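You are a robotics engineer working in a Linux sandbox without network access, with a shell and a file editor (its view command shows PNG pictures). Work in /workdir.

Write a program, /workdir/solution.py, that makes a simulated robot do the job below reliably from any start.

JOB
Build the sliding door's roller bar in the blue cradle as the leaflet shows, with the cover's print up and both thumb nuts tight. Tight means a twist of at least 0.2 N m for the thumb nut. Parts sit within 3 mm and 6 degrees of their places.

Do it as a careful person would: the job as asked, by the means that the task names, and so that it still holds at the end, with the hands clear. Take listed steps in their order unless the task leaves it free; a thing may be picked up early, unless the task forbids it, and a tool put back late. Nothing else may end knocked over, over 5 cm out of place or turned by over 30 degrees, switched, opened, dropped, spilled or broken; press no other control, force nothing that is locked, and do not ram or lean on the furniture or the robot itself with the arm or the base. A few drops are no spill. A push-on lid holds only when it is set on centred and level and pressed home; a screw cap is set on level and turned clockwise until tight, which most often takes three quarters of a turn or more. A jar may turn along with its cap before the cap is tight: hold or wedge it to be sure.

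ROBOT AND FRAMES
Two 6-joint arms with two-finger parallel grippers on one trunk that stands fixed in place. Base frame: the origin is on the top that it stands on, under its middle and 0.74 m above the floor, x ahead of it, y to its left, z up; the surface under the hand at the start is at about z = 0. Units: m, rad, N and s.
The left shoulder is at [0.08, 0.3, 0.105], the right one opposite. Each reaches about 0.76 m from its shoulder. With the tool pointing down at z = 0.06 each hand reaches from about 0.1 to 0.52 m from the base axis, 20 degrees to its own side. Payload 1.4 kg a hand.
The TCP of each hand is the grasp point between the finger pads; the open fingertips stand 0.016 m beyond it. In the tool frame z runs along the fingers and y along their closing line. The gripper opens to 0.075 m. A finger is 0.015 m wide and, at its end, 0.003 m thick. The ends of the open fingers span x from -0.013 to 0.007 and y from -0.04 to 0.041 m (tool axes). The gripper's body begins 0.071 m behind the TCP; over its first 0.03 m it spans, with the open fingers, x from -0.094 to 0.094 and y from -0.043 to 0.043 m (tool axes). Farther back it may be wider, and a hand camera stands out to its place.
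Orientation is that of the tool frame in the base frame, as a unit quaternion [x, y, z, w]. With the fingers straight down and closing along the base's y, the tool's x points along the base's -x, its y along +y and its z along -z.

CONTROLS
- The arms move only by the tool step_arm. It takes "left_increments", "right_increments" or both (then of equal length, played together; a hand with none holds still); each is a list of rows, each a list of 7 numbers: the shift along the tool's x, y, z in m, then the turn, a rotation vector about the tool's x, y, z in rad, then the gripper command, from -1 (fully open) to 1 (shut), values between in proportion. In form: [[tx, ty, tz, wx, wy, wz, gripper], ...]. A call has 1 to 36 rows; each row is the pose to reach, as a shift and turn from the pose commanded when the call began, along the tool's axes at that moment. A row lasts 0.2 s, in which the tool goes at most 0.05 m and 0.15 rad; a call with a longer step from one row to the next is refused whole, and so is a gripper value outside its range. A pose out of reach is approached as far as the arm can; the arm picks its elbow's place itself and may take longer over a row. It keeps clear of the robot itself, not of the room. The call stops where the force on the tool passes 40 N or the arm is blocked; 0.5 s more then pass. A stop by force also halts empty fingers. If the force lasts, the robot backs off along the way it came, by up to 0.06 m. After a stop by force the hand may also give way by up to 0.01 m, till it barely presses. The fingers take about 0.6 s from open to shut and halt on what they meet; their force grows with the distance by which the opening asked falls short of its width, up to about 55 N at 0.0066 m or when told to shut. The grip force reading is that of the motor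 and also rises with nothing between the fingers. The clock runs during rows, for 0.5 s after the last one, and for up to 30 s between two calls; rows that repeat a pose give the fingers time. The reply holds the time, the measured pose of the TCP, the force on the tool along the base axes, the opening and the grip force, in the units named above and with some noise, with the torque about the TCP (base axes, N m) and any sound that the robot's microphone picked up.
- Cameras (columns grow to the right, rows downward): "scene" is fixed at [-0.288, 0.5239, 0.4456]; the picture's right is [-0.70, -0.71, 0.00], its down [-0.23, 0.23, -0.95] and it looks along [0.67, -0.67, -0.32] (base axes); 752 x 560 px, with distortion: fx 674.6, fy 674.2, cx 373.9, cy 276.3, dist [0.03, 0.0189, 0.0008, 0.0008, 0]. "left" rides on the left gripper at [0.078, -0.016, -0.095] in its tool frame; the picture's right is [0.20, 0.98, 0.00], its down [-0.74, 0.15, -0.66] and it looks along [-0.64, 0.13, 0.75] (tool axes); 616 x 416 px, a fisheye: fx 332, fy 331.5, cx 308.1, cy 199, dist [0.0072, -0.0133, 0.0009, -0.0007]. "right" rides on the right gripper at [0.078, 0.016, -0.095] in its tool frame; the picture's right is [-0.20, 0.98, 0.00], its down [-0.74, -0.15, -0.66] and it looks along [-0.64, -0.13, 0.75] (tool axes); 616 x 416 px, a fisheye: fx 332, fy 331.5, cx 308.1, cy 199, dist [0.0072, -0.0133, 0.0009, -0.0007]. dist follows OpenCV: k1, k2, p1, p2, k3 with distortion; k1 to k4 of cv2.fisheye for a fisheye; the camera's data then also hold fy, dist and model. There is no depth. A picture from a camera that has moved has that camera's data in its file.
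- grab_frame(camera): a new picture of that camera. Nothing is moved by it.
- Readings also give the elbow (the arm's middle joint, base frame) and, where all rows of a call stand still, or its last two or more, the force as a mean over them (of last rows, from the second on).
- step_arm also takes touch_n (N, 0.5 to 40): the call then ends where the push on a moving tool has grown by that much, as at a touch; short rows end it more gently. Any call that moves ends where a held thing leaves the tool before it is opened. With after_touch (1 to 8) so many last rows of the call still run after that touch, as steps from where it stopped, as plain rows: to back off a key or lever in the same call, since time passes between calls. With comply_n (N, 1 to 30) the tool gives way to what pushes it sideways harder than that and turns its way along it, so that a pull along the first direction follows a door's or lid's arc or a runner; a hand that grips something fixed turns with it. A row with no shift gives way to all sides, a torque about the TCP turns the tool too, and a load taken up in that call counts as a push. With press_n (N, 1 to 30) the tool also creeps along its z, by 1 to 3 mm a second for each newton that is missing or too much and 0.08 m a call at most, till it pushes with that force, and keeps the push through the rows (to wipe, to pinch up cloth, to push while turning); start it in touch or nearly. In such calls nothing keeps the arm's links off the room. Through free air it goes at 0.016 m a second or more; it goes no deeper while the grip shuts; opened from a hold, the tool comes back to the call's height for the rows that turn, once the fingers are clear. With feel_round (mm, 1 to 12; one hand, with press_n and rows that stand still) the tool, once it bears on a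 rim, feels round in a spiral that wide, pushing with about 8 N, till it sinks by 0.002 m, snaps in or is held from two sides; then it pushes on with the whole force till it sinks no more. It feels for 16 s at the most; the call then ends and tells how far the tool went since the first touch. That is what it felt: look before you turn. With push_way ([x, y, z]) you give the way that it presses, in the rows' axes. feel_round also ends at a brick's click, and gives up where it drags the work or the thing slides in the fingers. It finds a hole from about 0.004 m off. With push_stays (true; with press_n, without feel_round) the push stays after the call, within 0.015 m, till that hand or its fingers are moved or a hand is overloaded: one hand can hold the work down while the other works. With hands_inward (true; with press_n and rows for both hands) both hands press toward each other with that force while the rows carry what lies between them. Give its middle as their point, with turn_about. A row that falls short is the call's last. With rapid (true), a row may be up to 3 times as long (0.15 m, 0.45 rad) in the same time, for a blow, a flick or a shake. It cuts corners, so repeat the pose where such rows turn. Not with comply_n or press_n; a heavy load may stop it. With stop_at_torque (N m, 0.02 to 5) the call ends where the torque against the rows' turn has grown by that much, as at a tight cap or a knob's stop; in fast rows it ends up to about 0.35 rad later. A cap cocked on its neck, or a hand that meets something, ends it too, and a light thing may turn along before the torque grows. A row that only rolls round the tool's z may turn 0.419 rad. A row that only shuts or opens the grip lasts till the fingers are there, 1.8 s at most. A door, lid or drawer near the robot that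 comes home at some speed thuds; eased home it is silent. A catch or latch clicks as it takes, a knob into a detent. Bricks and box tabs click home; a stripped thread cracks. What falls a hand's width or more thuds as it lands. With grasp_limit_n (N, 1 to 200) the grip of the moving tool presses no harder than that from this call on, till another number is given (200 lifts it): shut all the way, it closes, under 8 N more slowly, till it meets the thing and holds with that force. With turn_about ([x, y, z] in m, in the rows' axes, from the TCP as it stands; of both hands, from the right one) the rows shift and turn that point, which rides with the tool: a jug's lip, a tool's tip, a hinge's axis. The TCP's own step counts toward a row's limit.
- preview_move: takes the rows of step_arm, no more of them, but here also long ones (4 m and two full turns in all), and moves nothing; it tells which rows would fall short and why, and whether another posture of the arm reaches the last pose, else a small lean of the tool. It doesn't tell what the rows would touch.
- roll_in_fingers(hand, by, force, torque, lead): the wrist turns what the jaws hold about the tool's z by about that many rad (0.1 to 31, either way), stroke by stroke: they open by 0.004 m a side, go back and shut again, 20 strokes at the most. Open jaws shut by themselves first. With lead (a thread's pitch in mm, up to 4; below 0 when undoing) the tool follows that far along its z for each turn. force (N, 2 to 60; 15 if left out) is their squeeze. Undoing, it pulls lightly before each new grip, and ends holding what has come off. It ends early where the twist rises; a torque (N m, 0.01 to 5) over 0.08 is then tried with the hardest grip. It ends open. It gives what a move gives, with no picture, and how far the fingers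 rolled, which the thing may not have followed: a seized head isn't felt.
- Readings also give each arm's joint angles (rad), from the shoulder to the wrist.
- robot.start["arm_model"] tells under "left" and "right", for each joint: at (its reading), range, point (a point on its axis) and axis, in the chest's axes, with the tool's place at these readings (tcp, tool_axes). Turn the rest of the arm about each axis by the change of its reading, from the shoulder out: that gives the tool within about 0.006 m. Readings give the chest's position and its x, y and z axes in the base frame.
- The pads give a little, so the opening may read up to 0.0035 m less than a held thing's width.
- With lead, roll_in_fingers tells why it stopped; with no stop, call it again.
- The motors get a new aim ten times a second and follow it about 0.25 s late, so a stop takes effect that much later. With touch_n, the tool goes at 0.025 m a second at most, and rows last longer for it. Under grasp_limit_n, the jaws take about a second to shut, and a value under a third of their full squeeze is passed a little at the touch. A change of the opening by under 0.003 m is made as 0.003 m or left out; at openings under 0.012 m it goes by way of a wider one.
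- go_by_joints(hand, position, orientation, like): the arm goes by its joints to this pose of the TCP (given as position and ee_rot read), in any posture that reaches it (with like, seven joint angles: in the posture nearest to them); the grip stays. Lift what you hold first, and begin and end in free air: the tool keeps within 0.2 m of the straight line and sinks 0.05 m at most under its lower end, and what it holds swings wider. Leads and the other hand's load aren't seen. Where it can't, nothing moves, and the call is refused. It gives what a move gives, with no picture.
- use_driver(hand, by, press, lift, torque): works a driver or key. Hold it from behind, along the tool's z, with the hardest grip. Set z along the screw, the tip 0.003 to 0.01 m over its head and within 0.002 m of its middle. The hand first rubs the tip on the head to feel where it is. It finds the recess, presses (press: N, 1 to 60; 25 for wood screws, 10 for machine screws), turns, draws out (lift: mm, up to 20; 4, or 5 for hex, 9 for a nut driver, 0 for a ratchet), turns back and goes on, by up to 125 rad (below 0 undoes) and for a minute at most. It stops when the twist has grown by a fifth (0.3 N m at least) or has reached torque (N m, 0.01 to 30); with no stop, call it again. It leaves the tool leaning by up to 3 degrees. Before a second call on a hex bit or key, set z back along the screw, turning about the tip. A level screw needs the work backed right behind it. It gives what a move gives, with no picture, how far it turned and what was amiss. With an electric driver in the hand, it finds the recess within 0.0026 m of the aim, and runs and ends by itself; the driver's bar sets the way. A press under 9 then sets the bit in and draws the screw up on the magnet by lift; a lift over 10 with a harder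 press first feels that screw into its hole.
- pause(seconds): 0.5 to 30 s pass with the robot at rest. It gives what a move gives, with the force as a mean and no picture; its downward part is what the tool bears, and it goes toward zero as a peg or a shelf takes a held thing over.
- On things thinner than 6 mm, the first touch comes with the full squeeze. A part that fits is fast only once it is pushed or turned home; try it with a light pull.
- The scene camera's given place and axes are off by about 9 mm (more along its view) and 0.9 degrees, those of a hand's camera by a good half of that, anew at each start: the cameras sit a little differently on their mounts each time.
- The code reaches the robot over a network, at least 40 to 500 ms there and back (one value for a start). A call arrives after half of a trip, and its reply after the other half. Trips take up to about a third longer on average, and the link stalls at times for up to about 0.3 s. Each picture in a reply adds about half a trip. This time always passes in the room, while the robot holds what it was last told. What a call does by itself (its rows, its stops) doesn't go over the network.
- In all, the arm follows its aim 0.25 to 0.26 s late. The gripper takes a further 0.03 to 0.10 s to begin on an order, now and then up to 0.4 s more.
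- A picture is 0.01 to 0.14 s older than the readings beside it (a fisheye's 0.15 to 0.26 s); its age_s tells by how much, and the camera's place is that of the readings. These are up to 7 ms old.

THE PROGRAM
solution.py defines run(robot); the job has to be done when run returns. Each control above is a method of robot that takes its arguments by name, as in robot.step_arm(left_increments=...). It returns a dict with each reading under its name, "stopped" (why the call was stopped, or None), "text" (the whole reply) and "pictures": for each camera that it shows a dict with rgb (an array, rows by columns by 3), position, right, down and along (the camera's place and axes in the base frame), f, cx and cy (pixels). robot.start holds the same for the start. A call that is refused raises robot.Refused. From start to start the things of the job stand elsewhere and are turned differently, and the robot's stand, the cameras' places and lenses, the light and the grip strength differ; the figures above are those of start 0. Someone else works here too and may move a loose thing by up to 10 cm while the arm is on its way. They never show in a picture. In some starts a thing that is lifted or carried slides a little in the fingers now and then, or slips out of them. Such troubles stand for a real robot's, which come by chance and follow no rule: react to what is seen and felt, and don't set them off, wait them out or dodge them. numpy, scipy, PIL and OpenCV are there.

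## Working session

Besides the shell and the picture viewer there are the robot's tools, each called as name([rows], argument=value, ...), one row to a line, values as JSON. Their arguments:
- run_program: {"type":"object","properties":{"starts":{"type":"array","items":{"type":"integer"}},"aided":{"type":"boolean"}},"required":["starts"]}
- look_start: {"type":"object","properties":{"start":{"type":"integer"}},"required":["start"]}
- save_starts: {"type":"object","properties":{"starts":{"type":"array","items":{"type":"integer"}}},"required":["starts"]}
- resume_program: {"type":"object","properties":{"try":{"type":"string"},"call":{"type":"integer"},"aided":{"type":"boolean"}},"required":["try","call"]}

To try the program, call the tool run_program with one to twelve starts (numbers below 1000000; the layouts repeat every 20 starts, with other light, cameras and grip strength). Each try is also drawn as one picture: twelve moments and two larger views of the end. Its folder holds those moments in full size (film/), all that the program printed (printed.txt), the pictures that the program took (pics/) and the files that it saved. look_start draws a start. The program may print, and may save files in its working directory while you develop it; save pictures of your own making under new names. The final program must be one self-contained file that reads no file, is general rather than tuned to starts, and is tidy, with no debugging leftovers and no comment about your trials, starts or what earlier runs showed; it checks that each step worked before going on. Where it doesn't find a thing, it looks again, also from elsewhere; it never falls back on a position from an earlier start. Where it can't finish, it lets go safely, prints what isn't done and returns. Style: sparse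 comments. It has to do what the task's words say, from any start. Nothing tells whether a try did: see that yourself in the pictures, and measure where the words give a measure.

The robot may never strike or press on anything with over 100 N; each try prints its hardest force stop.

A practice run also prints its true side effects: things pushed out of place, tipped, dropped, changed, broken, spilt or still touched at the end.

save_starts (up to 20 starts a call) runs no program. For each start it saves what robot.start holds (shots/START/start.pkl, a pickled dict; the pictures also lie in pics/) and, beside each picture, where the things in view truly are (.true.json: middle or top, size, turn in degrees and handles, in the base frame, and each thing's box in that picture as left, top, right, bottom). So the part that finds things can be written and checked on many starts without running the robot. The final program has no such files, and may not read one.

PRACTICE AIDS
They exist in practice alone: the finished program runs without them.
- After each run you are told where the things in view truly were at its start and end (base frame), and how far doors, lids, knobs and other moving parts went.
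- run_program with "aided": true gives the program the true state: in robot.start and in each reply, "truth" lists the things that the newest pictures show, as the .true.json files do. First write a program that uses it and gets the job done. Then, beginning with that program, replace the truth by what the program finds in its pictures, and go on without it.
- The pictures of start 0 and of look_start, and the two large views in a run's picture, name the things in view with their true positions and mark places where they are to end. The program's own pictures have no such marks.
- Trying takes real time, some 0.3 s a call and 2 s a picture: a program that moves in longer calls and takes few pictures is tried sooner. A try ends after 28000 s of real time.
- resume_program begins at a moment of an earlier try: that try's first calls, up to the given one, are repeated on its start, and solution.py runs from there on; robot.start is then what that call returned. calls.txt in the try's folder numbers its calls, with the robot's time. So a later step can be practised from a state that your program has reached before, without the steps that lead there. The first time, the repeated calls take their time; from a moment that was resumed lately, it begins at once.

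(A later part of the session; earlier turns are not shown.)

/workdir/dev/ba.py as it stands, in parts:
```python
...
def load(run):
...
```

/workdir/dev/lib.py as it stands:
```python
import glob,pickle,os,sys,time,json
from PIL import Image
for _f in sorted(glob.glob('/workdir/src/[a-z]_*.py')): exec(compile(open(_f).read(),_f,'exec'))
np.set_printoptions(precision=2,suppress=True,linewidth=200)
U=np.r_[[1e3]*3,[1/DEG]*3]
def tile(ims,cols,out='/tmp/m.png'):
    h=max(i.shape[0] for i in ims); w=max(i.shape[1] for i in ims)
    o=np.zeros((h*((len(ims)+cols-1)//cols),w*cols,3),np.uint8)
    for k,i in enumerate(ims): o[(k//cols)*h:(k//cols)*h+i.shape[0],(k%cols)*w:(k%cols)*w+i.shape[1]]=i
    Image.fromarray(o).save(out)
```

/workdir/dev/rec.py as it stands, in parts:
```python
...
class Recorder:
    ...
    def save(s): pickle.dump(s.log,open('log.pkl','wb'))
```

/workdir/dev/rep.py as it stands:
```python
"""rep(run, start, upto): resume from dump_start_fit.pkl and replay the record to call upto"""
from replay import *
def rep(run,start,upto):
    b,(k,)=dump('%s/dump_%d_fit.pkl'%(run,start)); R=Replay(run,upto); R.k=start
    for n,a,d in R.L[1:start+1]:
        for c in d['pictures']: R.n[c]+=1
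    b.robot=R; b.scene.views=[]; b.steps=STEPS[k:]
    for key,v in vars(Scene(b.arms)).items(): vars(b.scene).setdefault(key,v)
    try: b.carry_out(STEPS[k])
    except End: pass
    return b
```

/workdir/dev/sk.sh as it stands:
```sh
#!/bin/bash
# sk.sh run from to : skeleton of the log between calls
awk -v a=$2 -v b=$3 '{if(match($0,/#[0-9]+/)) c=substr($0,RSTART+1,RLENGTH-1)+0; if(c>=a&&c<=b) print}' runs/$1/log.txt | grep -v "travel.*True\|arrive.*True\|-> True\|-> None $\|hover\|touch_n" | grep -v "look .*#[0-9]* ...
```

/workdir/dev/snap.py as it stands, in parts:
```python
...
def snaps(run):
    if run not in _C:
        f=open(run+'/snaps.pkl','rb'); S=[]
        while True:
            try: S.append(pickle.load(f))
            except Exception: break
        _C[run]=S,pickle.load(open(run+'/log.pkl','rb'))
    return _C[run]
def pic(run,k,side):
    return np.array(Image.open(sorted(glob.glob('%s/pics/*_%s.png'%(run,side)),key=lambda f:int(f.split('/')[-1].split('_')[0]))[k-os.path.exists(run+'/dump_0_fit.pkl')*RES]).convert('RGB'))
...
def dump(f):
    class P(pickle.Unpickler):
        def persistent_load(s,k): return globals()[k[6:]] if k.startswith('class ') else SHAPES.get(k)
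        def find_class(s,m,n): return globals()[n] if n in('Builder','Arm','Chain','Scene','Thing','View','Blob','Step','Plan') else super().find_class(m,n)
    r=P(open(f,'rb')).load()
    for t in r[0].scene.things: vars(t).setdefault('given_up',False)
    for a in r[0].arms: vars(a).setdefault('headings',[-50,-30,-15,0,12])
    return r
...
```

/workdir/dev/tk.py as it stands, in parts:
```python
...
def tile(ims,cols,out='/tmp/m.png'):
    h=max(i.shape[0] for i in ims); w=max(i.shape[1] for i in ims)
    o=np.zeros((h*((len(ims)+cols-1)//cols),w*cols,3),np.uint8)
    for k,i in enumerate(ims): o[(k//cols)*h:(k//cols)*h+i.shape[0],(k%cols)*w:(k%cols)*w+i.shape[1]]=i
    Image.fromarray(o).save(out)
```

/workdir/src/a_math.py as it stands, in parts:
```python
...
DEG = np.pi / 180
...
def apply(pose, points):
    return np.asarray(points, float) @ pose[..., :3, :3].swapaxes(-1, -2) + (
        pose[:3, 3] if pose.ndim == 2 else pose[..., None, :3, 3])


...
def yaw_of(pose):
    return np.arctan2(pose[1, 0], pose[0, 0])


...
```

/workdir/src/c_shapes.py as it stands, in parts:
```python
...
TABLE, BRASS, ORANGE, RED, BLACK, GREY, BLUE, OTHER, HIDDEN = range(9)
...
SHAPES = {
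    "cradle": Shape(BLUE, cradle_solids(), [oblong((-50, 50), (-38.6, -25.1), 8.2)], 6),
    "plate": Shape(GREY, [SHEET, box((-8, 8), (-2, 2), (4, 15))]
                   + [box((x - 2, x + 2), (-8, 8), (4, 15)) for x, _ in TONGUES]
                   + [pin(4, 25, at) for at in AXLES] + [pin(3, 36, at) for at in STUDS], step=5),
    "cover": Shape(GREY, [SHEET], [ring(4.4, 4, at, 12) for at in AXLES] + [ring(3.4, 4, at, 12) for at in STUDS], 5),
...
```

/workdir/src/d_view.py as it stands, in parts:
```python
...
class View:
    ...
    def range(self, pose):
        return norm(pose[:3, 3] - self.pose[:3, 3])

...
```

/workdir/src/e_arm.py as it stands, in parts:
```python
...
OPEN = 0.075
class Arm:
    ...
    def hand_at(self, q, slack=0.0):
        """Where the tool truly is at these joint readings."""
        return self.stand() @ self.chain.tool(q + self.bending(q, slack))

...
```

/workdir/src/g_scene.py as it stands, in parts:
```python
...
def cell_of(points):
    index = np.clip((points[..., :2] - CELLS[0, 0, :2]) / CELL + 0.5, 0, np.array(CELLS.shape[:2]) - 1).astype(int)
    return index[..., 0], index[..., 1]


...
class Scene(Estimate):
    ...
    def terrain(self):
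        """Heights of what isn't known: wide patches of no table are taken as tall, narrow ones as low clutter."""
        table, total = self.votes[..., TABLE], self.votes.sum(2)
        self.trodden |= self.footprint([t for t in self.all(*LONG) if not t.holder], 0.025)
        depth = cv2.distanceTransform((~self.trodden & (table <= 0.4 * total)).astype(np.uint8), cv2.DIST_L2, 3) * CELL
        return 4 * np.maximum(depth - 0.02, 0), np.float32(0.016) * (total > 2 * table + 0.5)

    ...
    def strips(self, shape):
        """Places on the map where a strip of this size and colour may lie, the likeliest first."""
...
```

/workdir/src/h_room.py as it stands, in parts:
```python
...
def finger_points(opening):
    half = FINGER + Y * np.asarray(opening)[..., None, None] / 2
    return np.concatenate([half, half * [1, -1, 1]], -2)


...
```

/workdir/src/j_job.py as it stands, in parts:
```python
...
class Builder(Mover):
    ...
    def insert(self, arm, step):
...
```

```bash
cd /workdir && sed -n '/fit cover/,$p' runs/034_start167/log.txt | sed 's/jump \[[^]]*\]//; s/  */ /g' | cut -c1-150 | head -40; echo ======; W=140 N=75 dev/sk.sh 034_start163 362 714
```

```text
[865 #363] fit cover@[0 0]
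 plan cover@[0 0] -> (12.7 cover[ 642 -190 14] R 41 T[ 636 -185 30] T[150 25 0]) pitch 49 lean 0 width 46
 arrive R T[ 636 -185 65] afar=True -> True miss [-1. 0.7 -2.8 0.1 0.2 -0.2]
 look R -> {cover:0.94 nut:0.86 cradle:0.94} #365 gone ['nut[ 577 -314 0]']
 plan cover@[0 0] -> (13 cover[ 642 -189 14] R 41 T[ 637 -184 30] T[150 25 0]) pitch 49 lean 0 width 46
 [873 #365] grasp (13 cover[ 642 -189 14] R 41 T[ 637 -184 30] T[150 25 0])
 arrive R T[ 637 -184 30] 0.018 -> True miss [ 0.3 1.1 4.1 -0.1 -0. -0. ]
 arrive R T[ 637 -184 30] 0.018 -> True miss [ 1. -0.8 -2. 0.1 0.1 -0.1]
 arrive R T[ 637 -184 30] 0.018 -> True miss [-0.1 1.7 -0.1 0.1 -0.3 -0.1]
 -> None width 58.7
 plan cover@[0 0] -> (15.4 cover[ 642 -189 14] R 13 T[ 637 -184 26] T[150 25 0]) pitch 49 lean 0 width 46
 arrive R T[ 637 -184 61] afar=True -> True miss [ 0.9 -0.4 1.1 -0.2 -0.1 0.4]
 look R -> {cover:0.00 cradle:0.94 buffer:0.92} #375 gone ['cover[ 642 -189 14]']
 travel R [0.52, 0.43, 1.15, 1.07, 1.57, 0.0] -> True 
 look R -> {plate:0.87 cradle:1.00 spacer:1.00} #377 new ['nut[ 577 -313 0]']
 travel R [0.87, -0.2, 1.73, 1.35, 1.57, 0.0] -> True 
 look R -> {plate:0.84 cradle:0.54 wheel:0.98} #379 
 travel R [1.22, -0.2, 1.73, 1.35, 1.57, 0.0] -> True 
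 look R -> {buffer:0.86 wheel:0.98 plate:0.81} #381 
 travel R [0.17, 0.43, 1.15, 1.07, 1.57, 0.0] -> True 
 look R -> {cradle:1.00 buffer:0.92 nut:0.97} #383 
 travel R [-0.17, 0.43, 1.15, 1.07, 1.57, 0.0] -> True 
 look R -> {nut:0.97 nut:1.00} #385 
 travel R [-0.3, -0.28, 2.05, 1.46, 1.55, -1.52] -> True 
 look R -> {cradle:1.00} #387 
 travel R [1.57, -0.2, 1.73, 1.35, 1.57, 0.0] -> True 
 look R -> {buffer:0.77 wheel:0.98 plate:0.89} #389 
 travel R [0.52, 0.2, 1.26, 1.29, 1.57, 0.0] -> True 
 look R -> {plate:0.82 cradle:0.98 wheel:1.00} #391 
 travel R [1.22, 0.43, 1.15, 1.07, 1.57, 0.0] -> True 
 look R -> {} #393 
 travel R [1.57, 0.2, 1.26, 1.29, 1.57, 0.0] -> True 
 look R -> {buffer:0.69 cradle:1.00} #395 new ['spacer[-211 251 0]']
 travel R [1.22, -0.21, 1.96, 1.44, 1.57, 0.0] -> True 
 look R -> {plate:0.79 cradle:0.90 wheel:0.95} #397 
 travel R [-0.87, -0.26, 1.99, 1.41, 1.57, 0.0] -> True 
 travel L [0.52, 0.43, 1.15, 1.07, 1.57, -0.0] -> True 
 look L -> {plate:0.44 cradle:1.00 wheel:1.00} #400 
 travel R [-0.52, 0.43, 1.15, 1.07, 1.57, 0.0] -> True 
 look R -> {} #402 
======
 released [-0.2 0.4 -0.3 -0. -0.4 -0.1] True
 -> buffer[ 338 -293 28] 
[834 #362] fit cover@[0 0]
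 plan cover@[0 0] -> (5.3 cover[ 503 -383 14] R 19 T[ 503 -382 27] None) pitch 0 lean 0 width 46
 plan cover@[0 0] -> (5.24 cover[ 503 -382 14] R 19 T[ 503 -382 27] None) pitch 0 lean 0 width 46
 [841 #364] grasp (5.24 cover[ 503 -382 14] R 19 T[ 503 -382 27] None)
 #368 step_arm {} F [0.2, -0.3, -1.9] T 0.02 w 0.0 | stopped in row 7 (right hand): the held thing left the tool; the commanded pose is now 
 -> cover(held) width 0.0
 [850 #368] insert R cover@[0 0]
 dropped
 -> False 
 plan cover@[0 0] -> (5.34 cover[ 504 -382 14] R 19 T[ 503 -382 27] None) pitch 0 lean -1 width 46
 plan cover@[0 0] -> (5.17 cover[ 503 -382 14] R 19 T[ 503 -382 27] None) pitch 0 lean -1 width 46
 [878 #377] grasp (5.17 cover[ 503 -382 14] R 19 T[ 503 -382 27] None)
 -> cover(held) width 45.4
 [887 #381] insert R cover@[0 0]
 #382 step_arm {} F [0.3, -0.1, -0.6] T -0.01 w 0.0 | stopped in row 15 (right hand): the held thing left the tool; the commanded pose is no
 dropped
 -> False 
 plan cover@[0 0] -> (9.41 cover[ 407 -193 0] R -4 T[ 408 -169 14] T[ 407 -263 0]) pitch 0 lean 40
 plan cover@[0 0] -> (9.41 cover[ 407 -193 0] R -4 T[ 407 -169 14] T[ 407 -263 0]) pitch 0 lean 40
 [912 #390] rake (9.41 cover[ 407 -193 0] R -4 T[ 407 -169 14] T[ 407 -263 0])
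 plan cover@[0 0] -> (9.99 cover[ 407 -206 0] R -4 T[ 408 -182 13] T[ 407 -241 0]) pitch 0 lean 40
 refind cover[ 407 -206 0] -> 1 
 plan cover@[0 0] -> (9.59 cover[ 407 -204 0] R -4 T[ 407 -181 14] T[ 407 -239 0]) pitch 0 lean 40
 [943 #399] rake (9.59 cover[ 407 -204 0] R -4 T[ 407 -181 14] T[ 407 -239 0])
 plan cover@[0 0] -> (9.84 cover[ 407 -209 0] R -4 T[ 408 -185 14] T[ 407 -244 0]) pitch 0 lean 40
 refind cover[ 407 -209 0] -> 1 
 plan cover@[0 0] -> (9.46 cover[ 407 -207 0] R -4 T[ 407 -183 14] T[ 407 -242 0]) pitch 0 lean 40
 [977 #408] rake (9.46 cover[ 407 -207 0] R -4 T[ 407 -183 14] T[ 407 -242 0])
 plan cover@[0 0] -> (9.7 cover[ 407 -210 0] R -4 T[ 407 -186 14] T[ 407 -245 0]) pitch 0 lean 40
 plan cover@[0 0] -> (9.53 cover[ 407 -210 0] R -4 T[ 407 -186 14] T[ 407 -245 0]) pitch 0 lean 40
 [1012 #417] rake (9.53 cover[ 407 -210 0] R -4 T[ 407 -186 14] T[ 407 -245 0])
 plan cover@[0 0] -> (9.69 cover[ 407 -212 0] R -4 T[ 407 -188 14] T[ 407 -247 0]) pitch 0 lean 40
 plan cover@[0 0] -> (9.46 cover[ 407 -212 0] R -4 T[ 407 -188 14] T[ 407 -247 0]) pitch 0 lean 40
 [1043 #426] rake (9.46 cover[ 407 -212 0] R -4 T[ 407 -188 14] T[ 407 -247 0])
 plan cover@[0 0] -> (9.94 cover[ 407 -216 0] R -4 T[ 408 -192 13] T[ 407 -251 0]) pitch 0 lean 40
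 refind cover[ 407 -216 0] -> 0.777 
 plan cover@[0 0] -> (9.37 cover[ 408 -214 0] R -4 T[ 409 -190 14] T[ 408 -249 0]) pitch 0 lean 40
 [1075 #435] rake (9.37 cover[ 408 -214 0] R -4 T[ 409 -190 14] T[ 408 -249 0])
 plan cover@[0 0] -> (10 cover[ 407 -218 0] R -4 T[ 408 -194 13] T[ 407 -253 0]) pitch 0 lean 40
 refind cover[ 407 -218 0] -> 0.777 
 plan cover@[0 0] -> (9.42 cover[ 408 -216 0] R -4 T[ 409 -192 14] T[ 408 -251 0]) pitch 0 lean 40
 [1111 #444] rake (9.42 cover[ 408 -216 0] R -4 T[ 409 -192 14] T[ 408 -251 0])
 plan cover@[0 0] -> (9.76 cover[ 407 -219 0] R -4 T[ 408 -195 14] T[ 407 -254 0]) pitch 0 lean 40
 plan cover@[0 0] -> (9.57 cover[ 407 -219 0] R -4 T[ 407 -195 14] T[ 407 -254 0]) pitch 0 lean 40
 [1146 #453] rake (9.57 cover[ 407 -219 0] R -4 T[ 407 -195 14] T[ 407 -254 0])
 plan cover@[0 0] -> (9.93 cover[ 407 -222 0] R -4 T[ 408 -198 13] T[ 407 -257 0]) pitch 0 lean 40
 refind cover[ 407 -223 0] -> 0.62 
 plan cover@[0 0] -> (10.1 cover[ 409 -218 -1] R -4 T[ 409 -194 13] T[ 409 -253 -1]) pitch 0 lean 40
 [1177 #462] rake (10.1 cover[ 409 -218 -1] R -4 T[ 409 -194 13] T[ 409 -253 -1])
 plan cover@[0 0] -> (9.39 cover[ 407 -223 1] R -4 T[ 408 -200 14] T[ 407 -258 1]) pitch 0 lean 40
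 refind cover[ 407 -224 1] -> 0.992 
 plan cover@[0 0] -> (9.4 cover[ 406 -223 0] R -4 T[ 407 -199 14] T[ 406 -258 0]) pitch 0 lean 40
 [1212 #471] rake (9.4 cover[ 406 -223 0] R -4 T[ 407 -199 14] T[ 406 -258 0])
 plan cover@[0 0] -> (9.81 cover[ 407 -226 0] R -4 T[ 408 -202 14] T[ 407 -261 0]) pitch 0 lean 40
 refind cover[ 407 -226 0] -> 0.992 
 plan cover@[0 0] -> (9.38 cover[ 406 -225 0] R -4 T[ 407 -201 14] T[ 406 -260 0]) pitch 0 lean 40
 [1246 #480] rake (9.38 cover[ 406 -225 0] R -4 T[ 407 -201 14] T[ 406 -260 0])
 plan cover@[0 0] -> (9.77 cover[ 407 -228 0] R -4 T[ 407 -205 14] T[ 407 -263 0]) pitch 0 lean 40
 plan cover@[0 0] -> (9.57 cover[ 407 -229 0] R -4 T[ 407 -205 14] T[ 407 -264 0]) pitch 0 lean 40
 [1281 #489] rake (9.57 cover[ 407 -229 0] R -4 T[ 407 -205 14] T[ 407 -264 0])
[1302 #495] fit cover@[0 0]
 plan cover@[0 0] -> (9.42 cover[ 407 -230 1] R -4 T[ 408 -206 14] T[ 407 -265 1]) pitch 0 lean 40
 plan cover@[0 0] -> (9.28 cover[ 407 -229 1] R -4 T[ 408 -205 14] T[ 407 -264 1]) pitch 0 lean 40
 [1321 #502] rake (9.28 cover[ 407 -229 1] R -4 T[ 408 -205 14] T[ 407 -264 1])
 plan cover@[0 0] -> (9.43 cover[ 407 -232 1] R -4 T[ 408 -208 14] T[ 407 -267 1]) pitch 0 lean 40
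 refind cover[ 407 -233 1] -> 0.872 
 plan cover@[0 0] -> (9.41 cover[ 406 -232 0] R -4 T[ 407 -208 14] T[ 406 -267 0]) pitch 0 lean 40
 [1351 #511] rake (9.41 cover[ 406 -232 0] R -4 T[ 407 -208 14] T[ 406 -267 0])
 plan cover@[0 0] -> (9.43 cover[ 407 -235 1] R -4 T[ 408 -211 14] T[ 407 -270 1]) pitch 0 lean 40
 refind cover[ 407 -235 1] -> 0.897 
 plan cover@[0 0] -> (9.47 cover[ 406 -234 0] R -4 T[ 407 -210 14] T[ 406 -269 0]) pitch 0 lean 40
 [1386 #520] rake (9.47 cover[ 406 -234 0] R -4 T[ 407 -210 14] T[ 406 -269 0])
 plan cover@[0 0] -> (9.43 cover[ 407 -237 1] R -4 T[ 408 -213 14] T[ 407 -272 1]) pitch 0 lean 40
```

```bash
cd /workdir && export OMP_NUM_THREADS=1; python3 dev/snap.py runs/034_start167 1 365 375 377 383; python3 - <<'E'
import pickle
L=pickle.load(open('/workdir/runs/034_start167/log.pkl','rb'))
for k in range(363,376):
    n,a,d=L[k]; print(k,n,d.get('time'),d.get('right_grip_width'),d.get('right_wrist_force'),d.get('right_position'),d.get('stopped'))
E
W=140 N=75 dev/sk.sh 034_start163 660 714 | tail -22
```

```text
365 buffer:0.93 nut:0.86 nut:1.00 cradle:0.94 cover:0.94 plate:1.00
375 buffer:0.92 nut:1.00 cradle:0.94 cover:0.00
377 buffer:0.93 wheel:1.00 cradle:1.00 plate:0.87 spacer:1.00 nut:1.00
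383 buffer:0.92 nut:1.00 cradle:1.00 nut:0.97
363 grab_frame None None None None None
364 step_arm 873.8 0.0751 [8.6, 2.7, 1.2] [0.6369, -0.1554, 0.0707] None
365 grab_frame None None None None None
366 step_arm 877.8 0.059 [7.3, 3.0, 0.3] [0.6371, -0.1552, 0.0707] None
367 step_arm 881.3 0.059 [7.7, 3.9, 1.7] [0.64, -0.1531, 0.0443] None
368 go_by_joints 882.2 0.059 [-5.3, -2.6, -1.4] [0.6395, -0.1537, 0.0412] None
369 step_arm 885.8 0.059 [8.4, 3.3, -0.1] [0.6407, -0.1546, 0.0385] None
370 step_arm 889.3 0.059 [8.1, 3.4, 2.0] [0.6396, -0.1528, 0.0404] None
371 step_arm 890.8 0.0 [7.6, 3.9, 0.4] [0.639, -0.154, 0.0411] None
372 step_arm 892.4 0.0587 [8.6, 3.0, 0.3] [0.6397, -0.1542, 0.0416] None
373 step_arm 894.7 0.0587 [-5.6, -3.8, -1.8] [0.639, -0.1542, 0.0621] None
374 step_arm 900.9 0.0745 [7.4, 3.0, 1.1] [0.6401, -0.155, 0.0724] None
375 grab_frame None None None None None
 plan cover@[0 0] -> (17.9 cover[ 408 -269 1] R 387 T[ 407 -334 18] T[150 0 0]) pitch 31 lean 2 width 46
 plan cover@[0 0] -> (18.7 cover[ 407 -269 1] R 388 T[ 405 -335 18] T[175 25 0]) pitch 36 lean 2 width 46
 [1951 #664] grasp (18.7 cover[ 407 -269 1] R 388 T[ 405 -335 18] T[175 25 0])
 -> cover(held) width 45.1
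 [1962 #668] set_down R T[175 25 0]
 refind cover(held) -> 0.981 
 slipped [-2. 0.5 2. 1.4 3.3 -1.3]
 down [-1.6 1.1 1.1 0.2 0.3 0.2]
 plan cover@[0 0] -> (6.4 cover[176 27 0] R 47 T[176 28 17] None) pitch 0 lean 0 width 46
 plan cover@[0 0] -> (6.23 cover[177 28 0] R 47 T[177 28 17] None) pitch 0 lean 0 width 46
 [1994 #679] grasp (6.23 cover[177 28 0] R 47 T[177 28 17] None)
 -> cover(held) width 45.1
 [2003 #683] insert R cover@[0 0]
 down [ 2. -0.1 16.4 0.6 -0.2 -0.1]
 down [ 0.3 0.1 16.3 -0.1 0.3 -0.3]
 down [-1.7 -0. 0.7 -0.2 0.4 0.2]
 released [ 0. -0.1 0.2 0. 0. 0.1] True
 -> cover[ 339 -149 44] 
[2059 #714] fit nut@[-75 12]
 plan nut@[-75 12] -> (1.46 nut[ 293 -435 0] R 6 T[ 292 -434 21] None) pitch 10 lean 0 width 26
```

View /tmp/m.png

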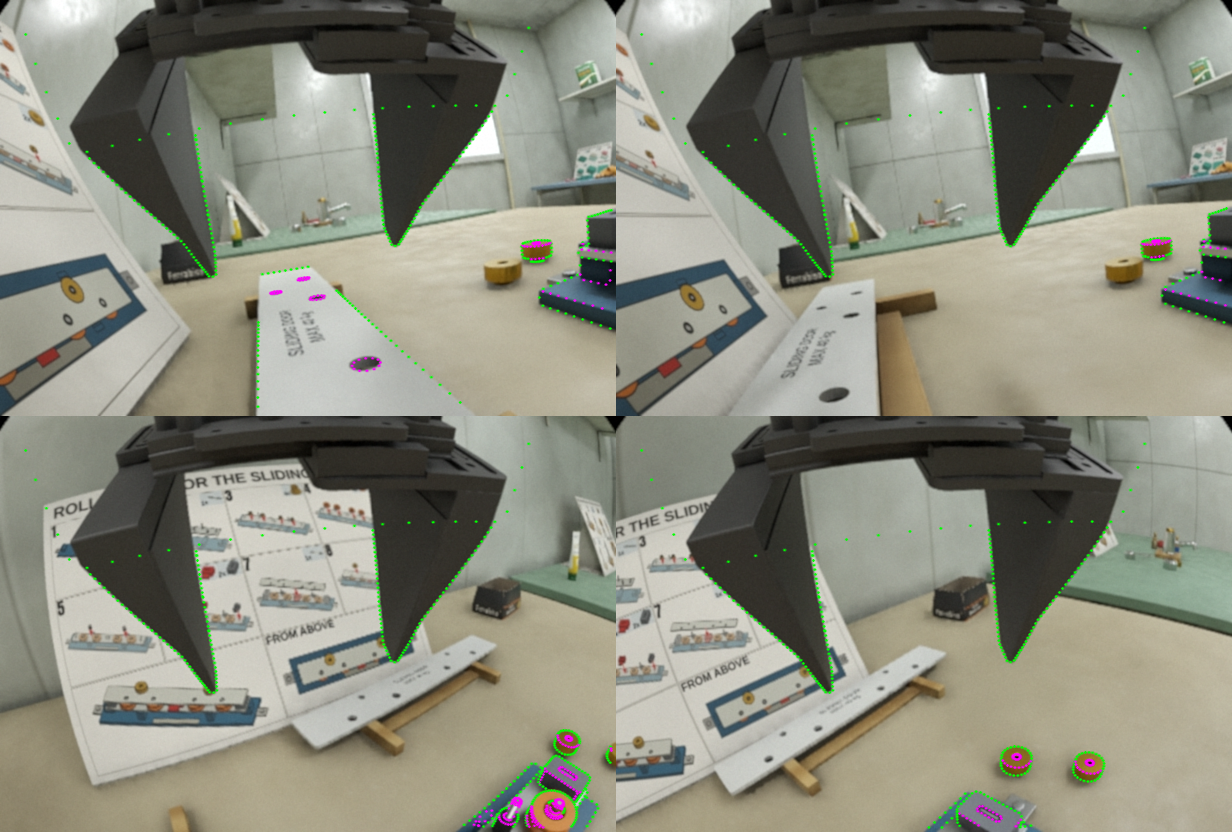

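View /workdir/runs/034_start167/film.png

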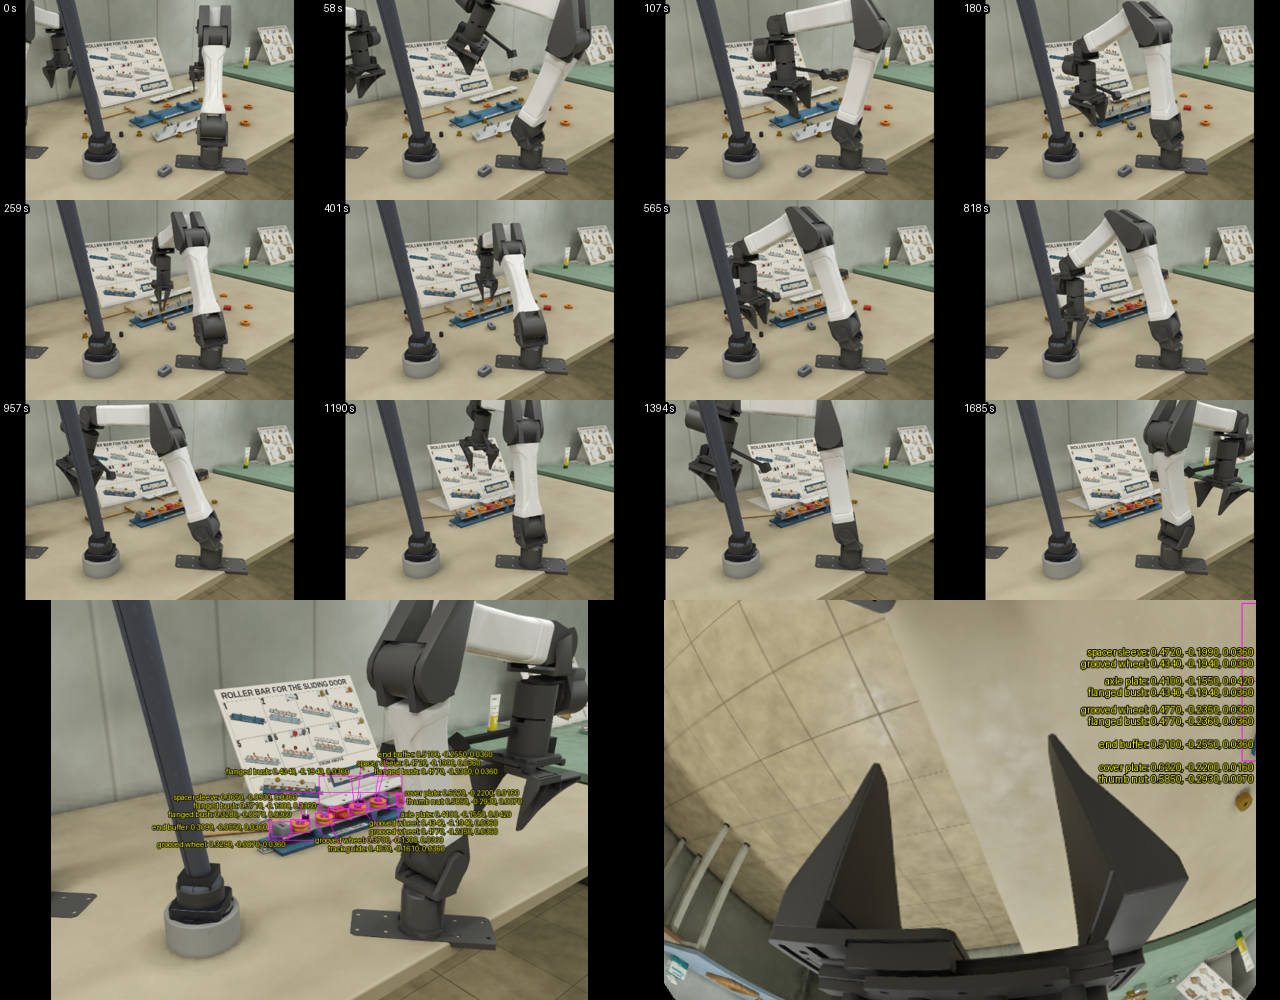

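```bash
cd /workdir && grep -n "cover" runs/034_start167/log.txt | sed 's/jump \[[^]]*\]//; s/  */ /g' | cut -c1-140 | head -12; cat > /tmp/q.py <<'E'
import sys; sys.path.insert(0,'/workdir/dev')
from snap import *
run='runs/034_start167'; S,L=snaps(run); last=None
for c,side,k,b in S:
    d=pickle.loads(b); o=[(x['kind'],(x['pose'][:3,3]*1e3).round(),round(yaw_of(x['pose'])/DEG)) for x in d['things'] if x['kind'] in('cover','cradle')]
    if c<60 or 355<c<380: print(c,o)
E
python3 /tmp/q.py | tail -14
```

```text
12: look R -> {cradle:1.00 cover:0.98 nut:0.97} #47 
192: look R -> {wheel:1.00 cover:0.93} #204 
359:[865 #363] fit cover@[0 0]
360: plan cover@[0 0] -> (12.7 cover[ 642 -190 14] R 41 T[ 636 -185 30] T[150 25 0]) pitch 49 lean 0 width 46
362: look R -> {cover:0.94 nut:0.86 cradle:0.94} #365 gone ['nut[ 577 -314 0]']
363: plan cover@[0 0] -> (13 cover[ 642 -189 14] R 41 T[ 637 -184 30] T[150 25 0]) pitch 49 lean 0 width 46
364: [873 #365] grasp (13 cover[ 642 -189 14] R 41 T[ 637 -184 30] T[150 25 0])
369: plan cover@[0 0] -> (15.4 cover[ 642 -189 14] R 13 T[ 637 -184 26] T[150 25 0]) pitch 49 lean 0 width 46
371: look R -> {cover:0.00 cradle:0.94 buffer:0.92} #375 gone ['cover[ 642 -189 14]']
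440:[1156 #445] fit cover@[0 0]
508:[1417 #516] fit cover@[0 0]
40 [('cradle', array([ 408., -168.,    0.]), -47), ('cover', array([ 643., -189.,   13.]), -43)]
43 [('cradle', array([ 408., -168.,    0.]), -47), ('cover', array([ 643., -189.,   13.]), -43)]
45 [('cradle', array([ 408., -168.,    0.]), -47), ('cover', array([ 643., -189.,   13.]), -43)]
47 [('cradle', array([ 408., -168.,    0.]), -47), ('cover', array([ 643., -189.,   13.]), -43)]
49 [('cradle', array([ 408., -168.,    0.]), -47), ('cover', array([ 643., -189.,   13.]), -43)]
52 [('cradle', array([ 408., -168.,    0.]), -47), ('cover', array([ 642., -189.,   13.]), -43)]
59 [('cradle', array([ 408., -168.,    0.]), -47), ('cover', array([ 642., -189.,   13.]), -43)]
356 [('cradle', array([ 408., -169.,    0.]), -47), ('cover', array([ 642., -190.,   14.]), -43)]
359 [('cradle', array([ 408., -169.,   -0.]), -47), ('cover', array([ 642., -190.,   14.]), -43)]
363 [('cradle', array([ 408., -169.,   -0.]), -47), ('cover', array([ 642., -190.,   14.]), -43)]
365 [('cradle', array([ 408., -169.,   -0.]), -47), ('cover', array([ 642., -190.,   14.]), -43)]
375 [('cradle', array([ 408., -169.,   -0.]), -47), ('cover', array([ 642., -189.,   14.]), -44)]
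377 [('cradle', array([ 408., -169.,   -0.]), -47)]
379 [('cradle', array([ 408., -169.,   -0.]), -47)]
```

```bash
cd /workdir && ls runs/034_start167/film/ && cat > /tmp/q.py <<'E'
import sys; sys.path.insert(0,'/workdir/dev')
from snap import *
fs=sorted(glob.glob('runs/034_start167/film/*'))
ims=[cv2.resize(np.array(Image.open(f).convert('RGB'))[70:370,80:560],None,fx=1.3,fy=1.3) for f in fs[7:11]]
tile(ims,2)
E
python3 /tmp/q.py; sed -n '/fit cover/,$p' runs/034_start167/log.txt | sed 's/jump \[[^]]*\]//; s/  */ /g; s/-> {.*}//' | cut -c1-90 | sed -n 40,84p | paste - - 
```

```text
00_0s.png
01_58s.png
02_107s.png
03_180s.png
04_259s.png
05_401s.png
06_565s.png
07_818s.png
08_957s.png
09_1190s.png
10_1394s.png
11_1685s.png
 look R  #402 	 travel R [-0.17, 0.2, 1.26, 1.29, 1.57, 0.0] -> True 
 look R  #404 	 travel R [-0.87, -0.26, 1.99, 1.41, 1.57, 0.0] -> True 
 travel L [1.22, 0.2, 1.26, 1.29, 1.57, -0.0] -> True 	 look L  #407 
 travel L [1.8, -0.28, 2.05, 1.46, 1.55, -1.52] -> True 	 look L  #409 
 travel L [-0.87, -0.26, 1.99, 1.41, 1.57, -0.0] -> True 	 travel R [0.87, 0.43, 1.15, 1.07, 1.57, 0.0] -> True 
 look R  #413 	 travel R [0.17, 0.2, 1.26, 1.29, 1.57, 0.0] -> True 
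 look R  #415 	 travel R [-0.87, 0.43, 1.15, 1.07, 1.57, 0.0] -> True 
 look R  #417 	 travel L [-0.52, -0.21, 1.96, 1.44, 1.57, -0.0] -> True 
 look L  #419 	 travel R [-0.64, -0.28, 2.05, 1.46, 1.55, -1.52] -> True 
 look R  #421 	 travel L [0.17, 0.43, 1.15, 1.07, 1.57, -0.0] -> True 
 look L  #423 	 travel R [-0.87, -0.26, 1.99, 1.41, 1.57, 0.0] -> True 
 travel L [0.87, 0.43, 1.15, 1.07, 1.57, -0.0] -> True 	 look L  #426 
 travel R [-1.22, 0.43, 1.15, 1.07, 1.57, 0.0] -> True 	 look R  #428 
 travel R [-0.87, -0.26, 1.99, 1.41, 1.57, 0.0] -> True 	 travel L [1.69, -0.28, 2.05, 1.46, 1.59, 1.52] -> True 
 look L  #431 	 travel L [1.57, -0.21, 1.96, 1.44, 1.57, -0.0] -> True 
 look L  #433 	 travel R [-0.52, 0.2, 1.26, 1.29, 1.57, 0.0] -> True 
 look R  #435 	 travel R [-0.87, 0.2, 1.26, 1.29, 1.57, 0.0] -> True 
 look R  #437 	 travel R [-0.87, -0.26, 1.99, 1.41, 1.57, 0.0] -> True 
 travel L [2.15, -0.28, 2.05, 1.46, 1.55, -1.52] -> True 	 look L  #440 gone ['spacer[-212 250 0]']
 travel L [0.17, -0.21, 1.96, 1.44, 1.57, -0.0] -> True 	 look L  #443 
 -> None 	travel L [-0.87, -0.26, 1.99, 1.41, 1.57, -0.0] -> True 
[1156 #445] fit cover@[0 0]	 travel R [0.52, 0.43, 1.15, 1.07, 1.57, 0.0] -> True 
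 look R  #448 	
```

View /tmp/m.png

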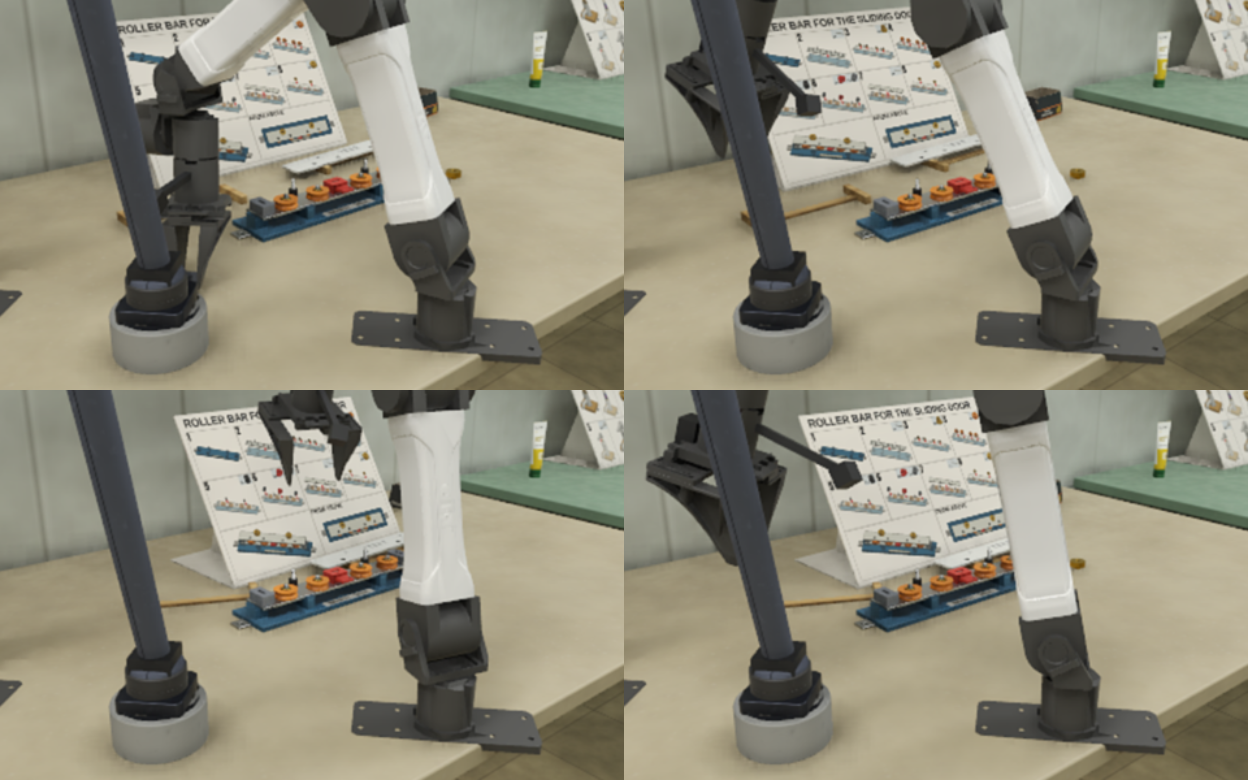

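```bash
cd /workdir && export OMP_NUM_THREADS=1; cat > /tmp/q.py <<'E'
import sys; sys.path.insert(0,'/workdir/dev')
from snap import *
run='runs/034_start167'; S,L=snaps(run); ims=[]
for c,side,k,b in S:
    if c in(393,397,400,407,413,423,426,433,443,448,450,452):
        im=np.ascontiguousarray(cv2.resize(pic(run,k,side),None,fx=.52,fy=.52)[::-1,::-1]); cv2.putText(im,'%d %s'%(c,side),(5,20),0,.6,(255,255,0),2); ims.append(im)
tile(ims,4)
E
python3 /tmp/q.py
```

```text
(no output)
```

View /tmp/m.png

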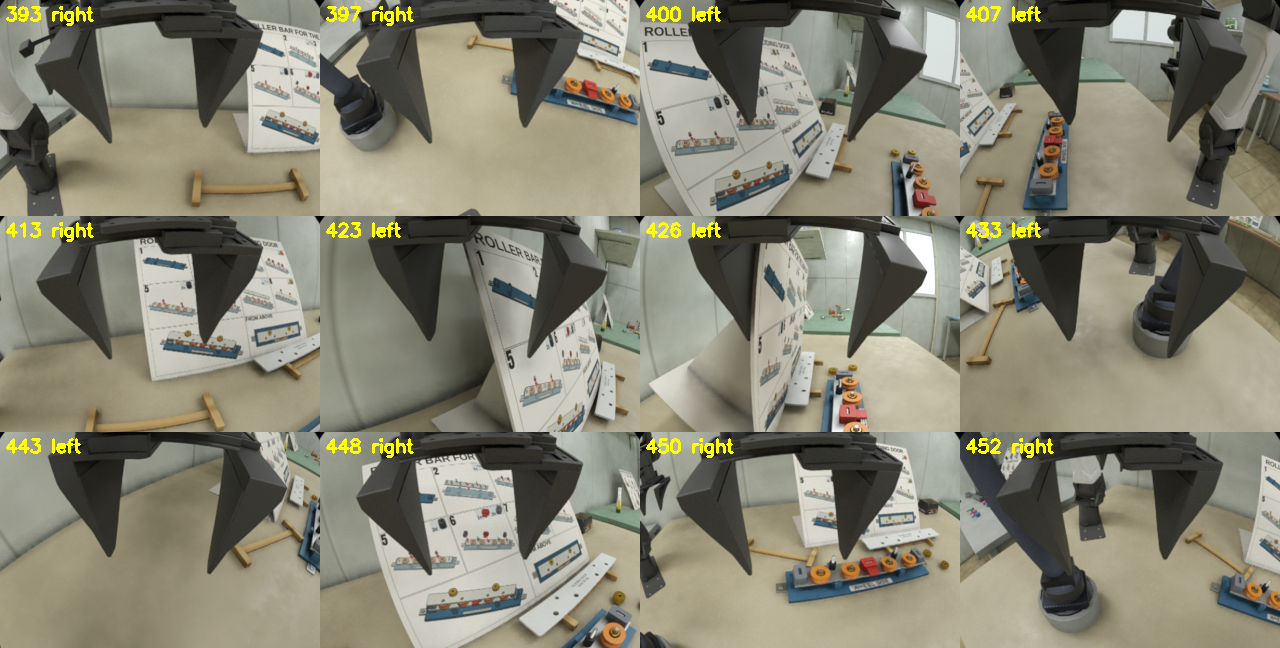

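```bash
cd /workdir && export OMP_NUM_THREADS=1; cat > /tmp/q.py <<'E'
import sys; sys.path.insert(0,'/workdir/dev')
from rep import *
run='runs/034_start167'
b=rep(run,363,384); pickle.dump(None,open('/tmp/x','wb')); save(b,'/tmp/b167_384.pkl',14)
P=np.zeros((HIDDEN+1,3),np.uint8); P[[TABLE,BRASS,ORANGE,RED,BLUE,BLACK,GREY,OTHER,HIDDEN]]=[(0,110,0),(200,200,0),(255,128,0),(255,0,0),(0,0,255),(40,40,40),(230,230,230),(200,0,200),(0,0,0)]
v=b.scene.votes; m=((v/(v.sum(2)[...,None]+.2))@P[:HIDDEN]).astype(np.uint8)
ims=[cv2.resize(m[60:230,90:290][::-1,::-1],None,fx=2.45,fy=2.45,interpolation=0)]+[P[w.colours][::-1,::-1] for w in b.scene.views[-4::3]]
print(len(b.scene.views),[(p[:2,3],round(yaw_of(p)/DEG)) for p in b.scene.strips(SHAPES['cover'])])
b=rep(run,363,421); save(b,'/tmp/b167_421.pkl',14); v=b.scene.votes; m=((v/(v.sum(2)[...,None]+.2))@P[:HIDDEN]).astype(np.uint8)
h=b.scene.terrain()[0]; m[(h>0.13)&(h<0.16)]=(255,0,0); a=b.arms[0]
for q in ([0.17, 0.43, 1.15, 1.07, 1.57,0],[0.52, 0.43, 1.15, 1.07, 1.57,0],[0.87, 0.43, 1.15, 1.07, 1.57,0]): m[cell_of(apply(a.hand_at(np.array(q)),finger_points(OPEN)))]=(0,255,255)
ims.append(cv2.resize(m[60:230,90:290][::-1,::-1],None,fx=2.45,fy=2.45,interpolation=0))
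tile(ims,2)
E
python3 /tmp/q.py
```

```text
5 [(array([ 0.93, -0.7 ]), 60), (array([ 0.78, -0.2 ]), 125), (array([-0.09,  0.53]), 90), (array([-0.21,  0.34]), 35)]
```

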